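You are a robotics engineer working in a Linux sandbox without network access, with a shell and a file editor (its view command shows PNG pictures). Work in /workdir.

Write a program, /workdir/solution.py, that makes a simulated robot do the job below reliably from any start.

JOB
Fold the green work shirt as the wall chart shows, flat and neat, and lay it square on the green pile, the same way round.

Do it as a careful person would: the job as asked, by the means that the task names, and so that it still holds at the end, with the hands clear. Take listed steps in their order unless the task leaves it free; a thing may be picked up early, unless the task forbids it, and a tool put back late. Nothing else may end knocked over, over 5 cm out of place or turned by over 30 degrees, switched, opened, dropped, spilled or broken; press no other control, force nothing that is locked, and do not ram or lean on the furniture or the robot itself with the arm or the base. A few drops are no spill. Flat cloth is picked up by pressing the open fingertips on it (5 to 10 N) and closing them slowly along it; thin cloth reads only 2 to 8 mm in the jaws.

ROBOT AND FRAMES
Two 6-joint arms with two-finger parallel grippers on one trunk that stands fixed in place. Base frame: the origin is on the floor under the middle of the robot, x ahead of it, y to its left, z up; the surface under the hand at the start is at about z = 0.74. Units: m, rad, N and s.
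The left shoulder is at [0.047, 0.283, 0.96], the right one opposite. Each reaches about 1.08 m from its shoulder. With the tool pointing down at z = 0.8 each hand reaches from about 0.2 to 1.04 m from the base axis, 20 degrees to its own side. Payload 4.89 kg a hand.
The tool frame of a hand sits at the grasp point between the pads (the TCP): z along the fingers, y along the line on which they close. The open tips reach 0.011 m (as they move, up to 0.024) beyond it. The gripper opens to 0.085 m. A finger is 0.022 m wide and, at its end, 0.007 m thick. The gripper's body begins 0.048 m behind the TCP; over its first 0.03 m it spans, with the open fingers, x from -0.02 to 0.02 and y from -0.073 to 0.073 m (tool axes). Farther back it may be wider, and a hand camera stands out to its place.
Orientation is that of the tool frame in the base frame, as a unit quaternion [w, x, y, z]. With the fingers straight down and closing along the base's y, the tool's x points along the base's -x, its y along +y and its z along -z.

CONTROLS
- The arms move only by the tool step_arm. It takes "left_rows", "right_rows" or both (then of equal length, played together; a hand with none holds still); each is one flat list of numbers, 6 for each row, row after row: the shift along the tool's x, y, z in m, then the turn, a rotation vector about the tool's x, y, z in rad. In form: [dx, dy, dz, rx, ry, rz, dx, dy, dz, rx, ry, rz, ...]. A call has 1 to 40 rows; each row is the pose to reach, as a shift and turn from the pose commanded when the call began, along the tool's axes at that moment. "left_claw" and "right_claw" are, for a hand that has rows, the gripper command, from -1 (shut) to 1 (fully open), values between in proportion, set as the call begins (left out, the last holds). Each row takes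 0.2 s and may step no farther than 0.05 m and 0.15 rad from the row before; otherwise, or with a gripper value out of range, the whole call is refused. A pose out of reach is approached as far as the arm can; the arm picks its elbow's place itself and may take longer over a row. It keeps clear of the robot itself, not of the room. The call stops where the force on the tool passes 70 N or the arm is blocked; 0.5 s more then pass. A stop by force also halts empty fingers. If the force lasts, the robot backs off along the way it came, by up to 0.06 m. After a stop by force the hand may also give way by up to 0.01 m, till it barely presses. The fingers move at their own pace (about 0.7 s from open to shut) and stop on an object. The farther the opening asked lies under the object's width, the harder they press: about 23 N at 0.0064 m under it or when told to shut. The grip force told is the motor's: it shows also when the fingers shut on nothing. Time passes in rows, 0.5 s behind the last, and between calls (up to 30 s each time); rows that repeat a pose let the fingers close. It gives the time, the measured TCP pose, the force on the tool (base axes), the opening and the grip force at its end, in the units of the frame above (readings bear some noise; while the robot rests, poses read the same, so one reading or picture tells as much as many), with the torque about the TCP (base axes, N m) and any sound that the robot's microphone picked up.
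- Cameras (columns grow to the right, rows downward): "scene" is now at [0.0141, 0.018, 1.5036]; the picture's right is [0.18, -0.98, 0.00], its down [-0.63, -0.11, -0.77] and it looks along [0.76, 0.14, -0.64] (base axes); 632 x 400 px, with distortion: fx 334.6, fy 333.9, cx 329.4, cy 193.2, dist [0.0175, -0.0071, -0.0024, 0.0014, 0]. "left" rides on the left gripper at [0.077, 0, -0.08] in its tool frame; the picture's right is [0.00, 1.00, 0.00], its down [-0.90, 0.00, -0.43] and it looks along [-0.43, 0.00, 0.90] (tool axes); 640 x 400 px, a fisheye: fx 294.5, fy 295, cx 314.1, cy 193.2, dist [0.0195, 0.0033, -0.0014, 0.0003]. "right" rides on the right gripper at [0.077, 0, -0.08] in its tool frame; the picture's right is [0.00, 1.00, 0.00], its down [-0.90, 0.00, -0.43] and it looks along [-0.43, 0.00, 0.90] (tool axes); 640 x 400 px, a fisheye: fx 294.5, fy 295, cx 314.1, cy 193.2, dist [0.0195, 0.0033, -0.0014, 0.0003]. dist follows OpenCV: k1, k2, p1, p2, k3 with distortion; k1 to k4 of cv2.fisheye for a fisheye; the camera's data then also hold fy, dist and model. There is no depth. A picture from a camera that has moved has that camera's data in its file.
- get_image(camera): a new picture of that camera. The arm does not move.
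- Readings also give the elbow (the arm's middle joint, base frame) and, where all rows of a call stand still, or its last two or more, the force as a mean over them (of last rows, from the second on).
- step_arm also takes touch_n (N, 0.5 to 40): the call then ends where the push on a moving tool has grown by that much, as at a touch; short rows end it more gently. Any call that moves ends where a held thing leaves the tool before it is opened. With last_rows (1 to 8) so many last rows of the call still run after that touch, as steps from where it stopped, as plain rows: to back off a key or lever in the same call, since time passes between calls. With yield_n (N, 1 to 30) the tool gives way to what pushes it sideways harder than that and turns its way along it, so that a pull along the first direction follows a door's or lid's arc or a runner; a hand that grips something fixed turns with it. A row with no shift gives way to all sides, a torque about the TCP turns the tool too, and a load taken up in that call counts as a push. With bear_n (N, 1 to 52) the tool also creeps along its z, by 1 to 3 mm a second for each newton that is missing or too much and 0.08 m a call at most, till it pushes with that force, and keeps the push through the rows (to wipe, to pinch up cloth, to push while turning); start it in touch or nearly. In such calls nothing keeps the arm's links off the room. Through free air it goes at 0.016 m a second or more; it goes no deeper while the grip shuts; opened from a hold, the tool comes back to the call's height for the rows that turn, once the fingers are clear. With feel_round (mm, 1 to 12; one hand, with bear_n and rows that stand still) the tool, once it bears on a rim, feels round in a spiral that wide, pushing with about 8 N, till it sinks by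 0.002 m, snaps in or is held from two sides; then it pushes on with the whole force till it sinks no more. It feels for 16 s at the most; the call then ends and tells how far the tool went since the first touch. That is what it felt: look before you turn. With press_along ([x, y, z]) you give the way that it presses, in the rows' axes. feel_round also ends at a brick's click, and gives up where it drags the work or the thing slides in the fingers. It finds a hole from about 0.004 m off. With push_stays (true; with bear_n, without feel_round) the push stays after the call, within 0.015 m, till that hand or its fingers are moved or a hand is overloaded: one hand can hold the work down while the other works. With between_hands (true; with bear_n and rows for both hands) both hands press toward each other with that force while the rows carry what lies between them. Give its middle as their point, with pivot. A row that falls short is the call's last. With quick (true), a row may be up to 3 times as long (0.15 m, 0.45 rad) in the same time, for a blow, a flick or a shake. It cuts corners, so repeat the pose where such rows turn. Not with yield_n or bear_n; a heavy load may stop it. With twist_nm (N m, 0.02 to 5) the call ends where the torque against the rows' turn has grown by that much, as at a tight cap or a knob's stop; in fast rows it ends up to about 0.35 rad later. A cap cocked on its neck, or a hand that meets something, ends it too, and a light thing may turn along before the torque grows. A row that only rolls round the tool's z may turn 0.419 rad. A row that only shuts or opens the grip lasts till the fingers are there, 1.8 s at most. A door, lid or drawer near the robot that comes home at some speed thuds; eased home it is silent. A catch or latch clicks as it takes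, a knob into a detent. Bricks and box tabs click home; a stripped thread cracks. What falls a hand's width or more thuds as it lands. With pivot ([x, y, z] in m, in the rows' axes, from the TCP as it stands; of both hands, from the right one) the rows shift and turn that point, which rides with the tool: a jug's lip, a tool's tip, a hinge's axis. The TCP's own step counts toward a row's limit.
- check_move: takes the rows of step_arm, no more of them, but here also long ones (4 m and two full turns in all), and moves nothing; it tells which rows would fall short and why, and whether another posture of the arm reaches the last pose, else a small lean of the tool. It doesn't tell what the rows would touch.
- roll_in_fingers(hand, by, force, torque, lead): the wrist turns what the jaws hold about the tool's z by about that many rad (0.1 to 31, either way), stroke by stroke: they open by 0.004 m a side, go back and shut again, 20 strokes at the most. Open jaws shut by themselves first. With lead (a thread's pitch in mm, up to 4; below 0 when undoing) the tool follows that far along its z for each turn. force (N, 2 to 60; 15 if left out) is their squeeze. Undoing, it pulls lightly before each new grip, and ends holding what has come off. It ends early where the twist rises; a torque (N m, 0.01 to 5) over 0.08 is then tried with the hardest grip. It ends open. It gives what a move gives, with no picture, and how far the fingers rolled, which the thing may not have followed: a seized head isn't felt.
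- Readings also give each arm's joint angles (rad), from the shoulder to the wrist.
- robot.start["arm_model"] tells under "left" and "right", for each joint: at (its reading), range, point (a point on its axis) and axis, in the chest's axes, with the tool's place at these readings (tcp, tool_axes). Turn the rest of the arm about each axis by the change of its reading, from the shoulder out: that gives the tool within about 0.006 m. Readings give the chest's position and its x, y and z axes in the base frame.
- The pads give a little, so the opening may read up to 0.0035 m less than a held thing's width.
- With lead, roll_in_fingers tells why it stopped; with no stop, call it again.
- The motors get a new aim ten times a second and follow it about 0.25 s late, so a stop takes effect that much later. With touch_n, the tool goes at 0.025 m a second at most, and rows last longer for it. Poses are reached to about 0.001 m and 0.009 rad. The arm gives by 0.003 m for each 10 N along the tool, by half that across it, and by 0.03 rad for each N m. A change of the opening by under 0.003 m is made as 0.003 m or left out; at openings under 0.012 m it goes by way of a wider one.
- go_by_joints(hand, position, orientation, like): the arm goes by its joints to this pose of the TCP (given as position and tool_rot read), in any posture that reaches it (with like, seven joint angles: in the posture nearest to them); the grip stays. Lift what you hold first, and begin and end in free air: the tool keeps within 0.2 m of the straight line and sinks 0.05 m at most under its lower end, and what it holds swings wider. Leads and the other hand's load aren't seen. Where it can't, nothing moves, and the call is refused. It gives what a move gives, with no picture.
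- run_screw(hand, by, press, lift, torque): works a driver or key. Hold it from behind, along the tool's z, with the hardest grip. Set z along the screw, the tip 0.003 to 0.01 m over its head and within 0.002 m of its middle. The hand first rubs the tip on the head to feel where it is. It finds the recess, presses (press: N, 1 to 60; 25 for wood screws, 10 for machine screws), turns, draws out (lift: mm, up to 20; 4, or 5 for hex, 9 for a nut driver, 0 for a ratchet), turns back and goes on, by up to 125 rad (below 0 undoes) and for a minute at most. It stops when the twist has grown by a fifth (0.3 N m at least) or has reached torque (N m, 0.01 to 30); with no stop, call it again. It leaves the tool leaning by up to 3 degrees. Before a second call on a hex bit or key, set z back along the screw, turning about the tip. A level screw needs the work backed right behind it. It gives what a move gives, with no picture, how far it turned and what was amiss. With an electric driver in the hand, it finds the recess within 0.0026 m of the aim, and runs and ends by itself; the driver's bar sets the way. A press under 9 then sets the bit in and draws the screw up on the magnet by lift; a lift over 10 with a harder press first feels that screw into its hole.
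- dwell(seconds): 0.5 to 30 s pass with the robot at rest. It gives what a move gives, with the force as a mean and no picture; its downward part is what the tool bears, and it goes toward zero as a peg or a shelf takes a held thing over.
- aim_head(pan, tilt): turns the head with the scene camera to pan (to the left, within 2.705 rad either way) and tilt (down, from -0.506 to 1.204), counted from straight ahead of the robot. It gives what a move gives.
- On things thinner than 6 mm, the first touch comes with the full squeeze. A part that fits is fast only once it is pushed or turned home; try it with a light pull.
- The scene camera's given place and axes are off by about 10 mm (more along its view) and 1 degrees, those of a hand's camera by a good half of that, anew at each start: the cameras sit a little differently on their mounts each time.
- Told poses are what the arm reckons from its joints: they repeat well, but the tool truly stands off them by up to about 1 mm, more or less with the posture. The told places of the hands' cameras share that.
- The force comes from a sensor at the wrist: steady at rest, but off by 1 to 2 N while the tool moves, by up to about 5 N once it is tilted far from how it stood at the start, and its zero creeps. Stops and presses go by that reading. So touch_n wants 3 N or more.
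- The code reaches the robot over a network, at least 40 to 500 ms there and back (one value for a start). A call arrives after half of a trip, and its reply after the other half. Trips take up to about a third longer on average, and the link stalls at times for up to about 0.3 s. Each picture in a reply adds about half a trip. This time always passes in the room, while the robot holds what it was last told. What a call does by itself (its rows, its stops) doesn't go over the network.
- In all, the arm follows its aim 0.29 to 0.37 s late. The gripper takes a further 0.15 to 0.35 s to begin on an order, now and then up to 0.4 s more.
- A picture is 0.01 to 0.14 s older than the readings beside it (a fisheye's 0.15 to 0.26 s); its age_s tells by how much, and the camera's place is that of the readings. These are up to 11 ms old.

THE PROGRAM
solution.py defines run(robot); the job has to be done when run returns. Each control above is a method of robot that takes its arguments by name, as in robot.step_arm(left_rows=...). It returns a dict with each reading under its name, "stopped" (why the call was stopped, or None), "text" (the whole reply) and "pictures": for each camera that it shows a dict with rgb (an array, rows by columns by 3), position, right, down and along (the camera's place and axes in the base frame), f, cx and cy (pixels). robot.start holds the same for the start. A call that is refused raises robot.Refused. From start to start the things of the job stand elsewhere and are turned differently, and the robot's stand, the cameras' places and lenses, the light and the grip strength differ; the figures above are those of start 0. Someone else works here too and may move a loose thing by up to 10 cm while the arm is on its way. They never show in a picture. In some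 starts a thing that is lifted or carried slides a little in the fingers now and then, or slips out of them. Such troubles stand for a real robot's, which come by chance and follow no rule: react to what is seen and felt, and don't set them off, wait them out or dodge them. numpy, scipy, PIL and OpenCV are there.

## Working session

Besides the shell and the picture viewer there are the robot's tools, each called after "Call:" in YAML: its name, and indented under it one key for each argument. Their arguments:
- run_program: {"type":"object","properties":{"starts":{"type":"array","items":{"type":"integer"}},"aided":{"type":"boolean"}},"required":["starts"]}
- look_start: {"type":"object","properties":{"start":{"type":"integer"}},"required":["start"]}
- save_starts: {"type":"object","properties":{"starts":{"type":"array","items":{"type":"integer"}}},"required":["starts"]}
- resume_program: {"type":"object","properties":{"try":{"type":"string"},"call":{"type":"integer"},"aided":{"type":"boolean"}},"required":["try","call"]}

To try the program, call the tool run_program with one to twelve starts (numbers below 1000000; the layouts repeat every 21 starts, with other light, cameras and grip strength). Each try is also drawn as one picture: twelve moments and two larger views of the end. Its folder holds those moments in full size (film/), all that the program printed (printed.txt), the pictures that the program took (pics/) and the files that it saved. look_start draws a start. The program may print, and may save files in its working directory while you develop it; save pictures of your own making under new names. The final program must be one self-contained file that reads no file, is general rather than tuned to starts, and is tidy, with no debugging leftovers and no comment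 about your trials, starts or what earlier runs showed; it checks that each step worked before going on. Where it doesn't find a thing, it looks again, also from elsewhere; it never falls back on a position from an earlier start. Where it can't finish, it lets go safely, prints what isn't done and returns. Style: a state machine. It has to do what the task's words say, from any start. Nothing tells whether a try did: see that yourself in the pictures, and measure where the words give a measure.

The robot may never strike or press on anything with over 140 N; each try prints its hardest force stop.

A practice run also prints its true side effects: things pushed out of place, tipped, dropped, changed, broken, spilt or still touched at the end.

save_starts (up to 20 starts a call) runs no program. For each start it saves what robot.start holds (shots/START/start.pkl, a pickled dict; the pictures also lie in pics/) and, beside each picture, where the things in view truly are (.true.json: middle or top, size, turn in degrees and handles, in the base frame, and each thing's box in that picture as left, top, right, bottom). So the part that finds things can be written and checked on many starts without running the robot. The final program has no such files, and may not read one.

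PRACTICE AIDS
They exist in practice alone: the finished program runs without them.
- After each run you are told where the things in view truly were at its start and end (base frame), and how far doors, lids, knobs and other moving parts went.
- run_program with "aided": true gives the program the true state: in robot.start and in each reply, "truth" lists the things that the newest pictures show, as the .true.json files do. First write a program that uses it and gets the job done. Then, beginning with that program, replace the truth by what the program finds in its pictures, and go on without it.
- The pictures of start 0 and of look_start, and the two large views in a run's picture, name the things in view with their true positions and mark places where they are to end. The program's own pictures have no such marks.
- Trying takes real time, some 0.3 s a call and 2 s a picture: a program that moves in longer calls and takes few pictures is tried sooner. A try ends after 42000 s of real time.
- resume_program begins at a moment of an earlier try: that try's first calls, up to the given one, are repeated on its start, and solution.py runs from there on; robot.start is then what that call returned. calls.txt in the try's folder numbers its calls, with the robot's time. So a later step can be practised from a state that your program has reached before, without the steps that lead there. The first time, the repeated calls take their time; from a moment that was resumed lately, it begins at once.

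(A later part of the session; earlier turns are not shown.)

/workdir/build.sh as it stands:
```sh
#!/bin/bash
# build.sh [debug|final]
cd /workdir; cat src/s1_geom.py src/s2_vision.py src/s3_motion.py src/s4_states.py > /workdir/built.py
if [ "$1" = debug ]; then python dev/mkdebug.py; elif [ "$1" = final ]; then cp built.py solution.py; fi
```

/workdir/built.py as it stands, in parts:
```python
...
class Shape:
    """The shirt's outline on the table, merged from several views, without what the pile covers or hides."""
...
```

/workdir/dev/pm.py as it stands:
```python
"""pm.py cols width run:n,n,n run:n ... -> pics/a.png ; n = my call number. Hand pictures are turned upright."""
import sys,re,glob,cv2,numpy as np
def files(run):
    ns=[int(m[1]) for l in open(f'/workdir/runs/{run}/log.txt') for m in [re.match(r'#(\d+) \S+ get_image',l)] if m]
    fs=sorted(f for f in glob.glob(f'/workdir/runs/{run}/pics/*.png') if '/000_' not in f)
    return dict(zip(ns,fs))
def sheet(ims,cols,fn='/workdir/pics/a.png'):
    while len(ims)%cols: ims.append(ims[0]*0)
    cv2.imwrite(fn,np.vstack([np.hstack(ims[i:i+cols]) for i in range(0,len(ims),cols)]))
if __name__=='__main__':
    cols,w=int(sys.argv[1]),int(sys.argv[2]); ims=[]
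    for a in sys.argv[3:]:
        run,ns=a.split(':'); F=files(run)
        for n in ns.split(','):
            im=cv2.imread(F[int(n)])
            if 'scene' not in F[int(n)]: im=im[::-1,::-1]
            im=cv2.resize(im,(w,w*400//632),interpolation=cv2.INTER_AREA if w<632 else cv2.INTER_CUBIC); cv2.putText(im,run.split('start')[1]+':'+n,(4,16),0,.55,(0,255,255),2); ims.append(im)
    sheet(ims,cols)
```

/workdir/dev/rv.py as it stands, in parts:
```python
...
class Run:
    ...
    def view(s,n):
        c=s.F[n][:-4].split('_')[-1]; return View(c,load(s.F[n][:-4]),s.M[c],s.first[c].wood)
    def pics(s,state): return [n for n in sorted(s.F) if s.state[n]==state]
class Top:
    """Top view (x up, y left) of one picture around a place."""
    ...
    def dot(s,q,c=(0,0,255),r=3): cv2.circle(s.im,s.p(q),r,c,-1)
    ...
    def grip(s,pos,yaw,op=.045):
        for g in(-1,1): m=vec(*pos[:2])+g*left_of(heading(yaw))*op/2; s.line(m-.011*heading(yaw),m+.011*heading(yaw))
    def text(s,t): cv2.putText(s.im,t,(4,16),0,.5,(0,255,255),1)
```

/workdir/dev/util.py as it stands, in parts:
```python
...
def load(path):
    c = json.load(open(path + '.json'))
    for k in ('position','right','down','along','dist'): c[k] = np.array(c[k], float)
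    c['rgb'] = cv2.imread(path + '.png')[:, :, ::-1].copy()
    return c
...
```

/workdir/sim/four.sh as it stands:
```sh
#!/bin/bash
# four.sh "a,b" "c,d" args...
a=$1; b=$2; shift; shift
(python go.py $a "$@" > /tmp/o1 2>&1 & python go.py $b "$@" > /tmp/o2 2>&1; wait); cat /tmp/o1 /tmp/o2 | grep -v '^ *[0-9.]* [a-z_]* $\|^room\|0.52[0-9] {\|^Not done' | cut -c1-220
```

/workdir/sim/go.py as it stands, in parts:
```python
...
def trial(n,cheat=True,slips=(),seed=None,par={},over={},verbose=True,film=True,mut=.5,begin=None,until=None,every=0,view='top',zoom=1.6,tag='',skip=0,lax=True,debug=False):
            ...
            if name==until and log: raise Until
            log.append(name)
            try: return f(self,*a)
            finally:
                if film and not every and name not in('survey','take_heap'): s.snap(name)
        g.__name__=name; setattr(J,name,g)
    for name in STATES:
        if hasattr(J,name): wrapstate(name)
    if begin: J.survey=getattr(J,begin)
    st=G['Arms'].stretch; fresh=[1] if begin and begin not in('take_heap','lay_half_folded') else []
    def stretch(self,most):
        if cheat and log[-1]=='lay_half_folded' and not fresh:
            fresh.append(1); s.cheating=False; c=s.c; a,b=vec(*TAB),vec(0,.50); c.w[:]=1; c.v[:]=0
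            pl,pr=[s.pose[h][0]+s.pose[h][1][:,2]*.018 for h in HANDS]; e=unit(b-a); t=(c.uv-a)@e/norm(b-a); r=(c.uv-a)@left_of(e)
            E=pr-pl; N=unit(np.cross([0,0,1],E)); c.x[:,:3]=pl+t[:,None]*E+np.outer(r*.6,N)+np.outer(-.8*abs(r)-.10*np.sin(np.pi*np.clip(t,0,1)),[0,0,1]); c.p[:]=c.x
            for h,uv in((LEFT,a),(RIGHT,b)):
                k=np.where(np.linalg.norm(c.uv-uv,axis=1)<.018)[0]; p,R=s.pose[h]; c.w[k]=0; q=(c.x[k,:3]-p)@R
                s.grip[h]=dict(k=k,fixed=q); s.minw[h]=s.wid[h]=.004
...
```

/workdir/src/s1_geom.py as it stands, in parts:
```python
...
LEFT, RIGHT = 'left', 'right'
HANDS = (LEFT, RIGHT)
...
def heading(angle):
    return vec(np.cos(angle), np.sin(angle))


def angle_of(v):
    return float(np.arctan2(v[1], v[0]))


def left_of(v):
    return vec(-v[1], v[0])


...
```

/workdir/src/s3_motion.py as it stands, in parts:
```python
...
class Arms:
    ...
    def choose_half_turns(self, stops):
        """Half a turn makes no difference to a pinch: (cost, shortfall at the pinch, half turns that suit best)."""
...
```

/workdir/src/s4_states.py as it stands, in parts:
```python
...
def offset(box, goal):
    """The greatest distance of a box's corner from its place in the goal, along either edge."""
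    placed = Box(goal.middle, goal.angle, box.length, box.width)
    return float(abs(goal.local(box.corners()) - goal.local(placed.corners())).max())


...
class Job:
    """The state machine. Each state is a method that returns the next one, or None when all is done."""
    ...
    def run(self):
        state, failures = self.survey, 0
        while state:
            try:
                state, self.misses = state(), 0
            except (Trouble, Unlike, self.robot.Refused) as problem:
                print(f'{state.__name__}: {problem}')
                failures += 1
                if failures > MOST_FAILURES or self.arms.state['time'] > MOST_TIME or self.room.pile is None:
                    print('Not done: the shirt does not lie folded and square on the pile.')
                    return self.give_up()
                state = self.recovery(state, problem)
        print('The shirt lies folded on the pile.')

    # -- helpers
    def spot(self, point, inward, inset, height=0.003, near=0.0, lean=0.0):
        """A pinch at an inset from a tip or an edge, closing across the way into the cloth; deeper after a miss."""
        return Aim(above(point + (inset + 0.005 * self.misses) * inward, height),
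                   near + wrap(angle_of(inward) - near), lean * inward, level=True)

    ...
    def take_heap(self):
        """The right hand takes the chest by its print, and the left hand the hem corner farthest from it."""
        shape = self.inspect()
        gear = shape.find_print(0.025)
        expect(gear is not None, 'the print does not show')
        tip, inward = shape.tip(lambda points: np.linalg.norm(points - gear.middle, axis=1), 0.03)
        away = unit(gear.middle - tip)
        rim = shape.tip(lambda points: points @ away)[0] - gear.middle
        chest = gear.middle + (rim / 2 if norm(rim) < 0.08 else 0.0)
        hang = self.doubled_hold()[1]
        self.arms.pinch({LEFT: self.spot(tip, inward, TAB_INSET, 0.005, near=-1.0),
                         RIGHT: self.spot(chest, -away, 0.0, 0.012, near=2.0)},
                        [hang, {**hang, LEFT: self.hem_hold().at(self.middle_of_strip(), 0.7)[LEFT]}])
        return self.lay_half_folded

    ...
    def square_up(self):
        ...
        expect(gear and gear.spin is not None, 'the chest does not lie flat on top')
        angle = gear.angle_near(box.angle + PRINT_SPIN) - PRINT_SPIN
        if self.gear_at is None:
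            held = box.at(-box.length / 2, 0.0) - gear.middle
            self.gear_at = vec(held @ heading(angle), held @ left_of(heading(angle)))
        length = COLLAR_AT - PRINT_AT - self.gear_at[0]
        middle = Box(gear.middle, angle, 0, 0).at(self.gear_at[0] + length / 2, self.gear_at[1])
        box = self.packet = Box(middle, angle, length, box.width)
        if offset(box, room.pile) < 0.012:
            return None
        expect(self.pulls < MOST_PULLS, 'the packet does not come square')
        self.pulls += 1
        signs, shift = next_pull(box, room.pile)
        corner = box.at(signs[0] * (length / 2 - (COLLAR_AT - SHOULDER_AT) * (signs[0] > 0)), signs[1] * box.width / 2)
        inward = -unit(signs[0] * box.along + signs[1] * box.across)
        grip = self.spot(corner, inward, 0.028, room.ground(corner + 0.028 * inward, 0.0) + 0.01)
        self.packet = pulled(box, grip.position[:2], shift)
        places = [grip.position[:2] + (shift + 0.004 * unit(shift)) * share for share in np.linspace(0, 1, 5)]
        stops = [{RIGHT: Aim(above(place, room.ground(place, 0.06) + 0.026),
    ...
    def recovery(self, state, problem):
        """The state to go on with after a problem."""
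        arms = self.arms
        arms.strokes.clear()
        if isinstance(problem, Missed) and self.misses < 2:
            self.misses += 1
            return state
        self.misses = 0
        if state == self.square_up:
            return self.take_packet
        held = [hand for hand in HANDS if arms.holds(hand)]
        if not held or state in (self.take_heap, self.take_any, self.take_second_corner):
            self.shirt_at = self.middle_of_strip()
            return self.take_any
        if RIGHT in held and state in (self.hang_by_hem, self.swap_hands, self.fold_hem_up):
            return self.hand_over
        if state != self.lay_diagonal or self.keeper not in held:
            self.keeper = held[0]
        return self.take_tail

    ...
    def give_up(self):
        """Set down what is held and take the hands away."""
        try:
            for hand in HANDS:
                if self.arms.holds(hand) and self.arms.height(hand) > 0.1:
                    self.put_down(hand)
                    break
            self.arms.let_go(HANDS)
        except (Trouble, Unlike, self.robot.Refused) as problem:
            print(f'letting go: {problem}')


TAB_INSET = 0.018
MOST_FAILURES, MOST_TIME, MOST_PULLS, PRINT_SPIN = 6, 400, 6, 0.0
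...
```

View /workdir/pics/a.png

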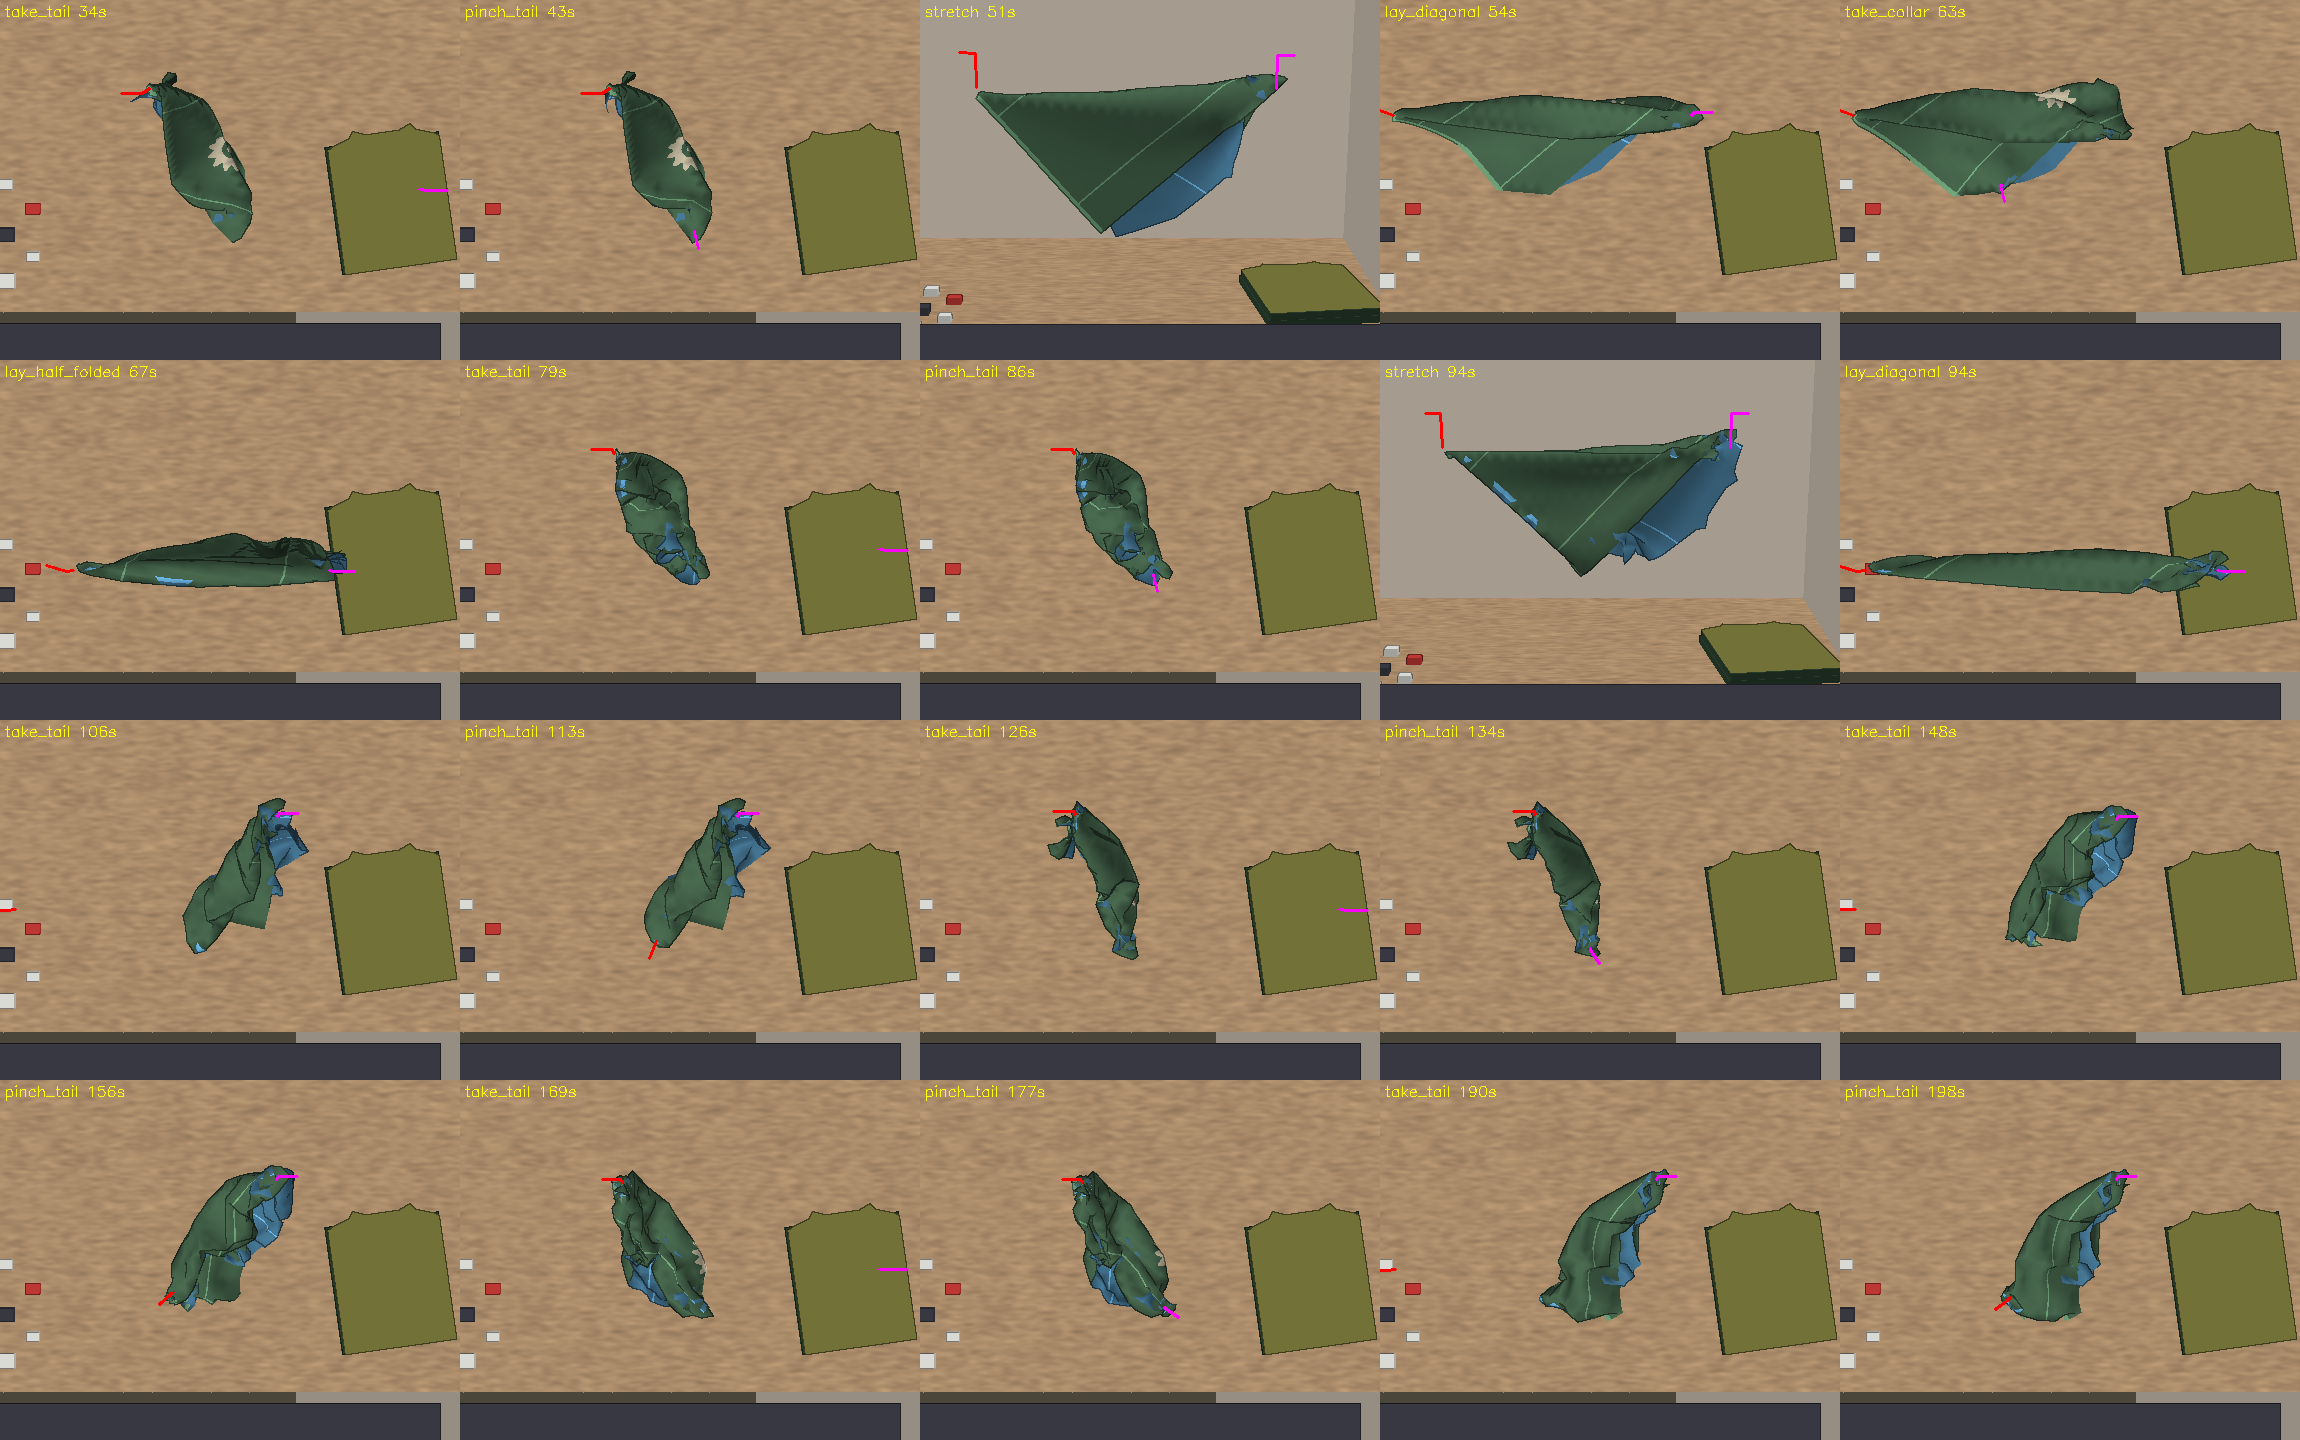

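```bash
cd /workdir && python - <<'EOF'
def sub(f,a,b,n=1):
    s=open(f).read(); assert s.count(a)>=1,(f,a); assert n==0 or s.count(a)==n,(f,a,s.count(a)); open(f,'w').write(s.replace(a,b))
f='src/s4_states.py'
sub(f,'''        state, failures = self.survey, 0
        while state:
            try:
                state, self.misses = state(), 0
            except (Trouble, Unlike, self.robot.Refused) as problem:
                print(f'{state.__name__}: {problem}')
                failures += 1
                if failures > MOST_FAILURES or self.arms.state['time'] > MOST_TIME or self.room.pile is None:
                    print('Not done: the shirt does not lie folded and square on the pile.')
                    return self.give_up()
                state = self.recovery(state, problem)
        print('The shirt lies folded on the pile.')
''','''        state, failures = self.survey, 0
        while state:
            if failures > MOST_FAILURES or state in (self.take_any, self.take_tail, self.take_packet, self.hand_over,
                                                     self.swap_hands) and self.arms.state['time'] > MOST_TIME:
                state = self.give_up
            try:
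                state, self.misses = state(), 0
            except (Trouble, Unlike, self.robot.Refused) as problem:
                print(f'{state.__name__}: {problem}')
                failures += 1
                state = self.recovery(state, problem)
''')
sub(f,'''        arms.strokes.clear()
        if isinstance''','''        arms.strokes.clear()
        if state == self.survey:
            return self.give_up
        if isinstance''')
sub(f,'''        """Set down what is held and take the hands away."""
''','''        """Set down what is held and take the hands away."""
        print('Not done: the shirt does not lie folded and square on the pile.')
''')
sub(f,'''        if offset(box, room.pile) < 0.012:
''','''        if offset(box, room.pile) < 0.012:
            print('The shirt lies folded on the pile.')
''')
sub('sim/go.py',"    if begin: J.survey=getattr(J,begin)\n","""    if begin: J.survey=lambda self:getattr(self,begin)
    ld=J.lay_doubled; J.lay_doubled=lambda self,least:ld(self,least*.9)
""")
EOF
./build.sh; cd sim; ./four.sh "17,0,3,4,8,13" "18,20,19,12,1,5" over="{'MOST_TIME':100}"
```

```text
       stretch 0.517 {'left': array([-0.226,  0.024]), 'right': array([0.   , 0.499])}
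       stretch 0.456 {'left': array([-0.238,  0.   ]), 'right': array([0.238, 0.   ])}
       stretch 0.601 {'left': array([-0.238,  0.   ]), 'right': array([-0.119,  0.606])}
  74.4 fold_second_side -166..238(322) -166..238(355) -142..238(349) -119..360(456) -119..238(338) len 649 top 48
  89.9 fold_hem_up -166..214(283) -166..214(283) -142..166(265) -119..166(250) -119..143(244) len 662 top 73
       UNLIKE the sides are not folded to width
 105.2 turn_over -166..238(317) -166..214(323) -142..166(294) -142..166(290) -119..166(283) len 348 top 77
       UNLIKE the packet is not of the right width
turn_over: the right hand did not catch the cloth
 116.9 turn_over -166..238(325) -166..238(334) -142..166(294) -142..166(300) -119..166(283) len 353 top 70
       UNLIKE the packet is not of the right width
turn_over: the right hand did not catch the cloth
 128.6 turn_over -166..238(323) -166..214(335) -166..166(302) -142..166(308) -142..166(299) len 348 top 69
       UNLIKE the packet is not of the right width
 149.0 square_up BAD up=1 size 343x374 fill 0.88 edges(n,f,r,l) [  8. -22.  40.  56.] yaw 4.3 collar 27 bump 45 t=149 rub 0.0
square_up: the right hand did not catch the cloth
 162.5 square_up BAD up=1 size 343x375 fill 0.87 edges(n,f,r,l) [ 12. -22.  38.  57.] yaw 5.1 collar 30 bump 48 t=162 rub 0.0
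square_up: the right hand did not catch the cloth
 175.4 square_up BAD up=1 size 343x375 fill 0.87 edges(n,f,r,l) [ 12. -22.  38.  57.] yaw 5.1 collar 30 bump 48 t=175 rub 0.0
 190.0 square_up BAD up=1 size 343x361 fill 0.87 edges(n,f,r,l) [ -1. -16.  38.  36.] yaw -6.1 collar -32 bump 46 t=190 rub 0.0
square_up: the right hand did not catch the cloth
 203.0 square_up BAD up=1 size 345x363 fill 0.88 edges(n,f,r,l) [  0. -14.  38.  45.] yaw -2.5 collar -4 bump 56 t=203 rub 0.0
square_up: the right hand did not catch the cloth
 215.9 square_up BAD up=1 size 345x363 fill 0.88 edges(n,f,r,l) [  0. -14.  38.  45.] yaw -2.5 collar -4 bump 56 t=216 rub 0.0
 230.9 square_up BAD up=1 size 351x361 fill 0.87 edges(n,f,r,l) [-2. -7. 38. 37.] yaw -5.0 collar -26 bump 45 t=231 rub 0.0
       UNLIKE the packet does not come square
square_up: the packet does not come square
17 square_up BAD up=1 size 353x363 fill 0.88 edges(n,f,r,l) [-3. -4. 38. 44.] yaw -3.2 collar -9 bump 53 t=239 rub 0.0 wall 19 ['left presses hard @91.6']
       stretch 0.517 {'left': array([-0.226,  0.024]), 'right': array([0.   , 0.499])}
       stretch 0.459 {'left': array([-0.238,  0.   ]), 'right': array([0.238, 0.   ])}
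       stretch 0.597 {'left': array([-0.238,  0.   ]), 'right': array([-0.131,  0.594])}
  73.8 fold_second_side -166..238(356) -166..238(333) -142..238(337) -142..285(359) -119..238(328) len 622 top 55
       UNLIKE the shirt does not lie face down with one side in
  88.6 fold_hem_up -166..238(258) -166..190(280) -142..190(294) -119..360(291) -119..194(289) len 622 top 67
       UNLIKE the sides are not folded to width
 103.7 turn_over -166..214(311) -166..214(306) -142..190(319) -142..190(331) -142..190(318) len 314 top 84
       UNLIKE the packet is not in sight
turn_over: the packet is not in sight
0 turn_over BAD up=0 size 326x373 fill 0.85 edges(n,f,r,l) [ 180. -169. -339.  381.] yaw -90.3 collar 231 bump 84 t=112 rub 0.0 wall 15 []
       stretch 0.518 {'left': array([-0.226,  0.024]), 'right': array([0.   , 0.499])}
       stretch 0.458 {'left': array([-0.238,  0.   ]), 'right': array([0.238, 0.   ])}
       stretch 0.604 {'left': array([-0.238,  0.   ]), 'right': array([-0.119,  0.618])}
  73.9 fold_second_side -166..238(390) -166..238(400) -142..238(379) -142..360(482) -119..238(355) len 654 top 47
  89.1 fold_hem_up -166..119(272) -166..119(283) -142..119(261) -142..143(263) -119..143(259) len 645 top 48
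 104.2 turn_over -166..119(258) -166..119(255) -166..119(268) -142..143(273) -142..143(261) len 343 top 78
 124.3 square_up BAD up=1 size 300x342 fill 0.86 edges(n,f,r,l) [ 12. -44.  35.   8.] yaw -3.3 collar -44 bump 31 t=124 rub 0.0
 139.4 square_up BAD up=1 size 295x345 fill 0.87 edges(n,f,r,l) [ 27. -30.  36.   1.] yaw -14.0 collar -100 bump 29 t=139 rub 0.0
The shirt lies folded on the pile.
3 square_up BAD up=1 size 299x347 fill 0.86 edges(n,f,r,l) [ 26. -31.  37.   3.] yaw -11.8 collar -78 bump 26 t=145 rub 0.0 wall 20 []
       stretch 0.517 {'left': array([-0.226,  0.024]), 'right': array([0.   , 0.499])}
       stretch 0.457 {'left': array([-0.238,  0.   ]), 'right': array([0.238, 0.   ])}
       stretch 0.600 {'left': array([-0.238,  0.   ]), 'right': array([-0.127,  0.602])}
  72.6 fold_second_side -166..238(360) -142..238(348) -142..238(356) -142..360(467) -119..238(338) len 658 top 61
  87.7 fold_hem_up -166..238(267) -142..166(279) -142..143(274) -142..143(280) -142..143(264) len 659 top 62
 103.0 turn_over -166..238(280) -166..190(316) -166..166(313) -142..143(285) -142..143(282) len 350 top 80
       UNLIKE the packet is not of the right width
 123.5 square_up BAD up=1 size 344x353 fill 0.89 edges(n,f,r,l) [  6. -14.  37.  25.] yaw 0.3 collar -3 bump 40 t=123 rub 0.0
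 138.7 square_up BAD up=1 size 349x354 fill 0.88 edges(n,f,r,l) [ 14. -23.  41.  27.] yaw -8.4 collar -55 bump 30 t=139 rub 0.0
 153.9 square_up BAD up=1 size 351x357 fill 0.89 edges(n,f,r,l) [ 17. -24.  44.  28.] yaw -7.6 collar -51 bump 25 t=154 rub 0.0
 169.1 square_up BAD up=1 size 356x358 fill 0.87 edges(n,f,r,l) [ 19. -26.  49.  28.] yaw -7.3 collar -51 bump 21 t=169 rub 0.0
 184.3 square_up BAD up=1 size 361x365 fill 0.86 edges(n,f,r,l) [ 21. -19.  52.  28.] yaw -5.0 collar -36 bump 23 t=184 rub 0.0
 199.5 square_up BAD up=1 size 365x368 fill 0.86 edges(n,f,r,l) [ 21. -19.  59.  29.] yaw -4.9 collar -35 bump 23 t=200 rub 0.0
 214.7 square_up BAD up=1 size 365x372 fill 0.85 edges(n,f,r,l) [ 21. -19.  63.  29.] yaw -5.1 collar -36 bump 22 t=215 rub 0.0
       UNLIKE the packet does not come square
square_up: the packet does not come square
4 square_up BAD up=1 size 368x372 fill 0.85 edges(n,f,r,l) [ 22. -18.  63.  29.] yaw -2.7 collar -25 bump 21 t=223 rub 0.0 wall 28 []
       stretch 0.517 {'left': array([-0.226,  0.024]), 'right': array([0.   , 0.499])}
       stretch 0.456 {'left': array([-0.238,  0.   ]), 'right': array([0.238, 0.   ])}
       stretch 0.604 {'left': array([-0.238,  0.   ]), 'right': array([-0.135,  0.621])}
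  73.7 fold_second_side -166..238(344) -166..238(397) -166..238(402) -166..360(512) -166..238(359) len 644 top 56
  89.1 fold_hem_up -166..166(275) -166..143(290) -166..119(284) -166..119(260) -190..95(229) len 640 top 67
 104.2 turn_over -166..238(277) -166..190(288) -166..119(282) -166..119(281) -166..119(243) len 333 top 88
 124.3 square_up BAD up=1 size 361x392 fill 0.83 edges(n,f,r,l) [ 25. -23.  32.  77.] yaw 0.8 collar -20 bump 40 t=124 rub 0.0
 139.3 square_up BAD up=1 size 356x379 fill 0.85 edges(n,f,r,l) [ 20. -26.  40.  55.] yaw -10.7 collar -79 bump 29 t=139 rub 0.0
 154.1 square_up BAD up=1 size 357x377 fill 0.85 edges(n,f,r,l) [ 14. -17.  43.  49.] yaw -9.7 collar -83 bump 22 t=154 rub 0.0
 168.6 square_up BAD up=1 size 359x379 fill 0.85 edges(n,f,r,l) [ 12. -13.  43.  50.] yaw -9.1 collar -80 bump 21 t=169 rub 0.0
 181.3 square_up BAD up=1 size 357x393 fill 0.83 edges(n,f,r,l) [ 18. -21.  46.  62.] yaw -10.8 collar -51 bump 35 t=181 rub 0.0
 196.2 square_up BAD up=1 size 358x387 fill 0.84 edges(n,f,r,l) [ 18. -14.  39.  57.] yaw -13.3 collar -79 bump 27 t=196 rub 0.0
The shirt lies folded on the pile.
8 square_up BAD up=1 size 370x381 fill 0.85 edges(n,f,r,l) [ 18. -12.  42.  58.] yaw -10.8 collar -67 bump 36 t=202 rub 0.0 wall 22 []
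take_heap: the cloth is out of reach
13 pinch_tail BAD up=1 size 279x337 fill 0.76 edges(n,f,r,l) [ -44.   56. -416.  454.] yaw -11.9 collar 439 bump 47 t=119 rub 0.0 wall 15 []
       stretch 0.517 {'left': array([-0.226,  0.024]), 'right': array([0.   , 0.499])}
       stretch 0.458 {'left': array([-0.238,  0.   ]), 'right': array([0.238, 0.   ])}
       stretch 0.604 {'left': array([-0.238,  0.   ]), 'right': array([-0.119,  0.618])}
  73.8 fold_second_side -166..238(381) -166..238(383) -142..238(377) -119..360(477) -119..238(353) len 651 top 76
  88.9 fold_hem_up -166..119(266) -166..143(283) -142..143(268) -142..143(262) -142..143(238) len 649 top 70
 105.0 turn_over -166..119(258) -166..143(296) -166..143(287) -142..143(282) -142..143(261) len 347 top 75
 126.0 square_up BAD up=1 size 351x358 fill 0.85 edges(n,f,r,l) [ 15. -19.  46.  26.] yaw 10.1 collar 33 bump 39 t=126 rub 0.0
 140.9 square_up BAD up=1 size 341x380 fill 0.83 edges(n,f,r,l) [ 30. -42.  55.  50.] yaw 24.8 collar 113 bump 36 t=141 rub 0.0
 155.4 square_up BAD up=1 size 377x379 fill 0.80 edges(n,f,r,l) [ 40. -27.  53.  56.] yaw 22.9 collar 100 bump 40 t=155 rub 0.0
square_up: the right hand did not catch the cloth
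 168.3 square_up BAD up=1 size 374x375 fill 0.81 edges(n,f,r,l) [ 46. -27.  54.  57.] yaw 22.6 collar 99 bump 39 t=168 rub 0.0
square_up: the right hand did not catch the cloth
 181.3 square_up BAD up=1 size 374x375 fill 0.81 edges(n,f,r,l) [ 46. -27.  54.  57.] yaw 22.6 collar 99 bump 39 t=181 rub 0.0
square_up: the right hand did not catch the cloth
18 square_up BAD up=1 size 374x375 fill 0.81 edges(n,f,r,l) [ 46. -27.  54.  57.] yaw 22.6 collar 99 bump 39 t=198 rub 0.0 wall 17 ['right presses hard @148.4']
       stretch 0.518 {'left': array([-0.226,  0.024]), 'right': array([0.   , 0.499])}
       stretch 0.456 {'left': array([-0.238,  0.   ]), 'right': array([0.238, 0.   ])}
       stretch 0.603 {'left': array([-0.238,  0.   ]), 'right': array([-0.15 ,  0.625])}
  74.1 fold_second_side -166..238(392) -166..238(399) -166..238(403) -166..309(450) -142..238(353) len 665 top 39
  89.2 fold_hem_up -166..119(284) -166..143(289) -166..119(285) -166..119(282) -166..119(277) len 666 top 65
 104.4 turn_over -166..119(271) -166..166(263) -166..119(281) -166..119(285) -166..119(272) len 333 top 81
 122.9 square_up BAD up=1 size 268x298 fill 0.92 edges(n,f,r,l) [  19. -111.   -2.   14.] yaw -3.9 collar -47 bump 32 t=123 rub 0.0
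 137.7 square_up BAD up=1 size 282x294 fill 0.91 edges(n,f,r,l) [ 10. -89.   2.   8.] yaw -8.5 collar -80 bump 38 t=138 rub 0.0
 151.5 square_up BAD up=1 size 300x305 fill 0.90 edges(n,f,r,l) [ 17. -72.  10.  19.] yaw -6.9 collar -64 bump 47 t=151 rub 0.0
 166.0 square_up BAD up=1 size 295x299 fill 0.89 edges(n,f,r,l) [ 17. -73.   0.  11.] yaw -9.4 collar -88 bump 38 t=166 rub 0.0
square_up: the right hand did not catch the cloth
 178.5 square_up BAD up=1 size 299x303 fill 0.89 edges(n,f,r,l) [ 20. -77.  14.  13.] yaw -9.0 collar -75 bump 45 t=179 rub 0.0
 193.2 square_up BAD up=1 size 301x302 fill 0.89 edges(n,f,r,l) [ 20. -79.  10.  19.] yaw -8.4 collar -66 bump 47 t=193 rub 0.0
 207.7 square_up BAD up=1 size 294x301 fill 0.88 edges(n,f,r,l) [ 17. -72.  -1.  11.] yaw -9.4 collar -90 bump 37 t=208 rub 0.0
       UNLIKE the packet does not come square
square_up: the packet does not come square
20 square_up BAD up=1 size 298x299 fill 0.89 edges(n,f,r,l) [ 20. -79.  11.  14.] yaw -10.1 collar -79 bump 45 t=216 rub 0.0 wall 25 ['right presses hard @145.4']
       stretch 0.517 {'left': array([-0.226,  0.024]), 'right': array([0.   , 0.499])}
       stretch 0.458 {'left': array([-0.238,  0.   ]), 'right': array([0.238, 0.   ])}
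       stretch 0.596 {'left': array([-0.238,  0.   ]), 'right': array([-0.131,  0.606])}
  72.1 fold_second_side -166..238(384) -166..238(398) -142..238(368) -142..360(489) -119..238(355) len 664 top 52
  87.2 fold_hem_up -166..95(261) -166..119(273) -142..119(249) -119..119(237) -119..119(217) len 665 top 63
       UNLIKE the sides are not folded to width
 102.3 turn_over -166..119(264) -190..119(248) -142..119(250) -142..119(256) -119..119(237) len 356 top 87
 122.9 square_up BAD up=1 size 317x329 fill 0.84 edges(n,f,r,l) [ 56. -97. -13.  57.] yaw 16.3 collar 72 bump 52 t=123 rub 0.0
square_up: the right hand did not catch the cloth
 136.0 square_up BAD up=1 size 320x336 fill 0.82 edges(n,f,r,l) [ 59. -97. -13.  62.] yaw 16.2 collar 76 bump 54 t=136 rub 0.0
square_up: the right hand did not catch the cloth
 148.6 square_up BAD up=1 size 320x336 fill 0.82 edges(n,f,r,l) [ 59. -97. -13.  62.] yaw 16.2 collar 76 bump 54 t=149 rub 0.0
square_up: the right hand did not catch the cloth
19 square_up BAD up=1 size 320x336 fill 0.82 edges(n,f,r,l) [ 59. -97. -13.  62.] yaw 16.2 collar 76 bump 54 t=165 rub 0.0 wall 16 []
       stretch 0.517 {'left': array([-0.226,  0.024]), 'right': array([0.   , 0.499])}
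       stretch 0.459 {'left': array([-0.238,  0.   ]), 'right': array([0.238, 0.   ])}
       stretch 0.602 {'left': array([-0.238,  0.   ]), 'right': array([-0.146,  0.61 ])}
  74.0 fold_second_side -166..238(356) -166..238(377) -142..238(373) -142..360(441) -142..238(296) len 651 top 47
  89.3 fold_hem_up -166..143(250) -166..166(302) -166..166(295) -142..214(263) -142..238(282) len 648 top 63
 106.1 turn_over -190..238(256) -166..190(295) -166..166(307) -142..214(278) -142..238(295) len 337 top 80
       UNLIKE the packet is not of the right width
 125.6 square_up BAD up=1 size 321x347 fill 0.89 edges(n,f,r,l) [ 126. -118.  -63.  114.] yaw 10.1 collar 125 bump 46 t=126 rub 0.0
square_up: the right hand did not catch the cloth
 138.6 square_up BAD up=1 size 316x375 fill 0.86 edges(n,f,r,l) [ 154. -121.  -66.  115.] yaw 13.9 collar 126 bump 45 t=139 rub 0.0
       UNLIKE the chest does not lie flat on top
square_up: the chest does not lie flat on top
12 square_up BAD up=1 size 316x375 fill 0.86 edges(n,f,r,l) [ 154. -121.  -66.  115.] yaw 13.9 collar 126 bump 45 t=146 rub 0.0 wall 16 []
       stretch 0.518 {'left': array([-0.226,  0.024]), 'right': array([0.   , 0.499])}
       stretch 0.456 {'left': array([-0.238,  0.   ]), 'right': array([0.238, 0.   ])}
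       stretch 0.603 {'left': array([-0.238,  0.   ]), 'right': array([-0.147,  0.62 ])}
  74.8 fold_second_side -166..238(341) -166..238(391) -166..238(400) -166..360(496) -119..238(355) len 634 top 54
  90.6 fold_hem_up -166..238(279) -166..143(292) -166..119(280) -166..95(235) -166..71(190) len 641 top 73
 107.4 turn_over -166..238(285) -166..190(290) -166..143(296) -166..95(248) -166..71(191) len 335 top 86
 125.4 square_up BAD up=1 size 320x355 fill 0.77 edges(n,f,r,l) [ 153. -191. -169.  237.] yaw -3.3 collar 186 bump 57 t=125 rub 0.0
 142.3 square_up BAD up=1 size 316x420 fill 0.71 edges(n,f,r,l) [ 106. -152.  -58.  206.] yaw -27.5 collar -17 bump 32 t=142 rub 0.0
 157.4 square_up BAD up=1 size 314x471 fill 0.68 edges(n,f,r,l) [ 76. -75. -10. 155.] yaw -25.2 collar -71 bump 41 t=157 rub 0.0
square_up: the right hand did not catch the cloth
 169.6 square_up BAD up=1 size 315x456 fill 0.72 edges(n,f,r,l) [ 86. -79. -24. 156.] yaw -26.1 collar -43 bump 52 t=170 rub 0.0
square_up: the right hand did not catch the cloth
 181.8 square_up BAD up=1 size 315x456 fill 0.72 edges(n,f,r,l) [ 86. -79. -24. 156.] yaw -26.1 collar -43 bump 52 t=182 rub 0.0
 196.0 square_up BAD up=1 size 302x478 fill 0.73 edges(n,f,r,l) [ 82. -97.   8. 146.] yaw -35.6 collar -91 bump 54 t=196 rub 0.0
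square_up: the right hand did not catch the cloth
 208.4 square_up BAD up=1 size 335x437 fill 0.73 edges(n,f,r,l) [ 85. -74. -18. 144.] yaw -34.9 collar -54 bump 32 t=208 rub 0.0
       UNLIKE the packet does not come square
square_up: the packet does not come square
1 square_up BAD up=1 size 335x437 fill 0.73 edges(n,f,r,l) [ 85. -74. -18. 144.] yaw -34.9 collar -54 bump 32 t=216 rub 0.0 wall 25 []
       stretch 0.517 {'left': array([-0.226,  0.024]), 'right': array([0.   , 0.499])}
       stretch 0.456 {'left': array([-0.238,  0.   ]), 'right': array([0.238, 0.   ])}
       stretch 0.601 {'left': array([-0.238,  0.   ]), 'right': array([-0.142,  0.594])}
  72.5 fold_second_side -166..238(356) -166..238(361) -142..238(375) -142..360(495) -142..238(363) len 639 top 100
  88.1 fold_hem_up -166..166(262) -166..166(262) -142..143(276) -142..143(263) -142..119(257) len 596 top 66
 103.2 turn_over -166..238(266) -166..238(285) -166..166(312) -142..143(285) -142..143(269) len 281 top 96
 122.5 square_up BAD up=1 size 305x312 fill 0.91 edges(n,f,r,l) [ 43. -95.   5.  21.] yaw -2.4 collar -7 bump 44 t=122 rub 0.0
square_up: the right hand did not catch the cloth
 135.9 square_up BAD up=1 size 300x309 fill 0.93 edges(n,f,r,l) [ 35. -94.   4.  18.] yaw -2.9 collar -7 bump 49 t=136 rub 0.0
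 150.9 square_up BAD up=1 size 304x312 fill 0.93 edges(n,f,r,l) [ 35. -91.  13.  15.] yaw -7.2 collar -27 bump 38 t=151 rub 0.0
 165.9 square_up BAD up=1 size 309x321 fill 0.92 edges(n,f,r,l) [ 43. -82.  17.  16.] yaw -6.7 collar -30 bump 38 t=166 rub 0.0
 181.0 square_up BAD up=1 size 308x319 fill 0.91 edges(n,f,r,l) [ 43. -84.  20.  15.] yaw -7.5 collar -36 bump 31 t=181 rub 0.0
The shirt lies folded on the pile.
5 square_up BAD up=1 size 307x326 fill 0.91 edges(n,f,r,l) [ 44. -74.  21.  15.] yaw -5.7 collar -24 bump 43 t=187 rub 0.0 wall 21 []
```

```bash
cd /workdir && cat > dev/t.py <<'EOF'
from rv import *
import pickle
ims=[]
for n in (3,4,8,13,17,18,20,0,19,12,1,5):
    R=Run(f'006_start{n}'); ks=R.pics('take_heap')[:2]; V=[R.view(k) for k in ks]
    class Rb:
        start=pickle.load(open(f'/workdir/shots/{n}/start.pkl','rb'))
    J=Job(Rb); J.room=J.arms.room=R.room; J.inspect=lambda:Shape(V,R.room)
    got={}
    def pinch(spots,later,**k): got.update(spots); got['c']=J.arms.choose_half_turns([spots,*later])
    J.arms.pinch=pinch; J.take_heap(); print(n,np.round(got['c'][:2],3),got['c'][2],[round(got[h].yaw,2) for h in HANDS])
    t=Top(V[0],got[LEFT].position,.07,px=300,gain=1.3); t.grip(got[LEFT].position,got[LEFT].yaw); t.dot(R.T[ks[0]]['own_corners'][0]); t.text(str(n)); ims.append(t.im)
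sheet(ims,6)
EOF
cd dev && python t.py
```

```text
3 [0.257 0.   ] {'left': np.float64(0.0), 'right': np.float64(-3.141592653589793)} [-0.39, 2.86]
4 [0.149 0.   ] {'left': np.float64(0.0), 'right': np.float64(-3.141592653589793)} [-0.26, 2.92]
8 [0.182 0.   ] {'left': np.float64(0.0), 'right': np.float64(-3.141592653589793)} [-0.72, 2.55]
13 [0.34 0.  ] {'left': np.float64(0.0), 'right': np.float64(-3.141592653589793)} [0.09, 3.37]
17 [0.134 0.   ] {'left': np.float64(0.0), 'right': np.float64(-3.141592653589793)} [-0.05, 3.08]
18 [0.271 0.   ] {'left': np.float64(0.0), 'right': np.float64(-3.141592653589793)} [-0.58, 2.7]
20 [0.174 0.   ] {'left': np.float64(0.0), 'right': np.float64(-3.141592653589793)} [-0.56, 2.59]
0 [0.565 0.   ] {'left': np.float64(0.0), 'right': np.float64(-3.141592653589793)} [0.0, 3.22]
19 [0.328 0.   ] {'left': np.float64(0.0), 'right': np.float64(-3.141592653589793)} [-0.47, 2.83]
12 [0.265 0.   ] {'left': np.float64(0.0), 'right': np.float64(-3.141592653589793)} [-0.47, 2.75]
1 [0.635 0.   ] {'left': np.float64(0.0), 'right': np.float64(-3.141592653589793)} [-0.3, 2.98]
5 [0.14 0.  ] {'left': np.float64(0.0), 'right': np.float64(-3.141592653589793)} [-0.22, 3.09]
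```

View /workdir/pics/a.png

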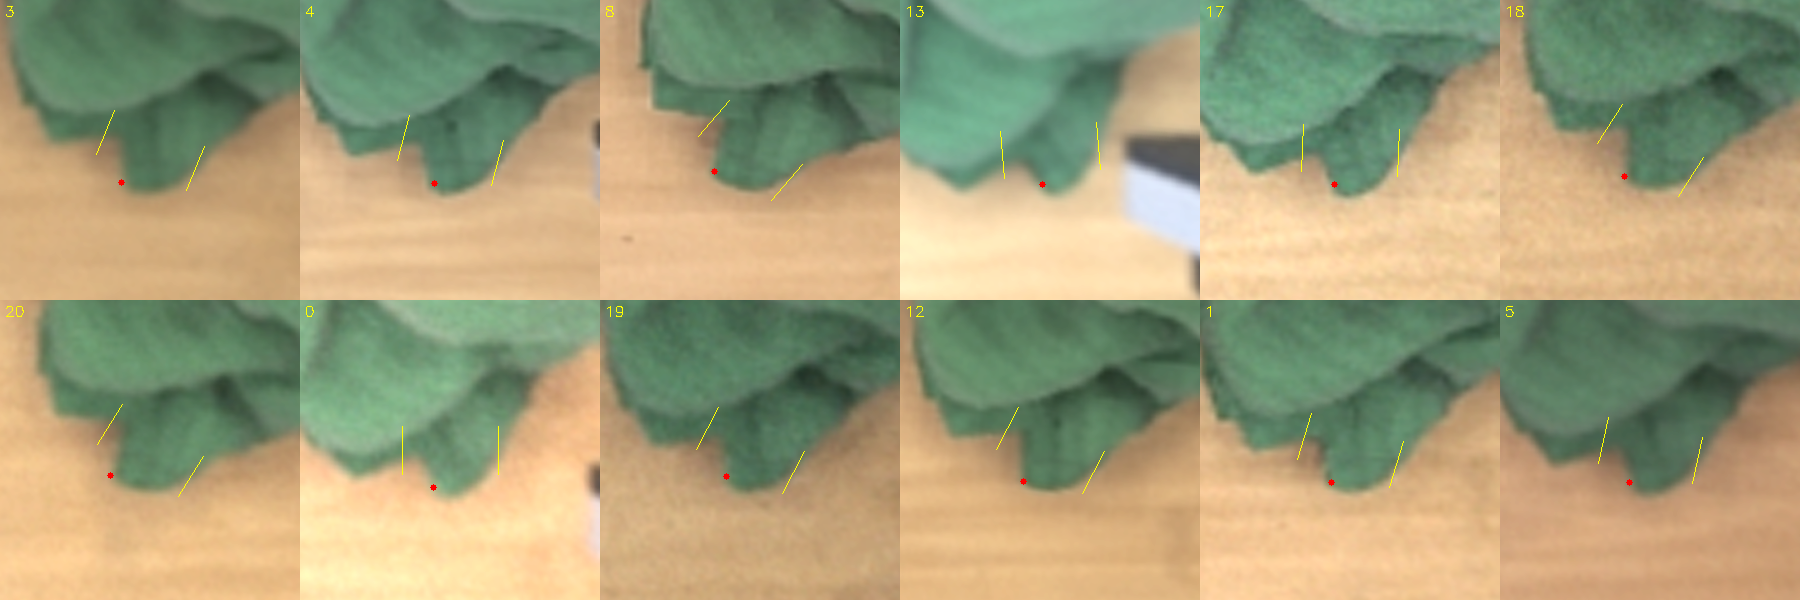

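```bash
cd /workdir && python - <<'EOF'
def sub(f,a,b,n=1):
    s=open(f).read(); assert s.count(a)>=1,(f,a); assert n==0 or s.count(a)==n,(f,a,s.count(a)); open(f,'w').write(s.replace(a,b))
f='src/s4_states.py'
sub(f,"""self.spot(tip, inward, TAB_INSET, 0.005, near=-1.0),""","""self.spot(tip - TAB[1] * left_of(inward), heading(angle_of(inward) + TAB[2]), TAB[0], 0.004, near=-1.0),""")
sub(f,"""0.7)[LEFT]}])
        return self.lay_half_folded""","""0.7)[LEFT]}], TAB[3])
        return self.lay_half_folded""")
sub(f,"TAB_INSET = 0.018","TAB = (0.016, 0.003, -0.15, 0.04)")
EOF
./build.sh; cd dev; python - <<'EOF'
s=open('t.py').read()
s=s.replace("for n in (3,4,8,13,17,18,20,0,19,12,1,5):","for TAB,n in itertools.product([(0.016, 0.003, -0.15, 0.04),(0.015, 0.0, -0.15, 0.034),(0.013,0.002,-0.1,0.045)],(3,8,13,20,0,1)):\n    Job.take_heap.__globals__['TAB']=TAB").replace("later,**k","later,*a").replace("got[LEFT].yaw);","got[LEFT].yaw,TAB[3]); t.grip(got[LEFT].position,got[LEFT].yaw,TAB[3]+.014);")
open('t.py','w').write(s)
EOF
python t.py >/dev/null
```

```text
(no output)
```

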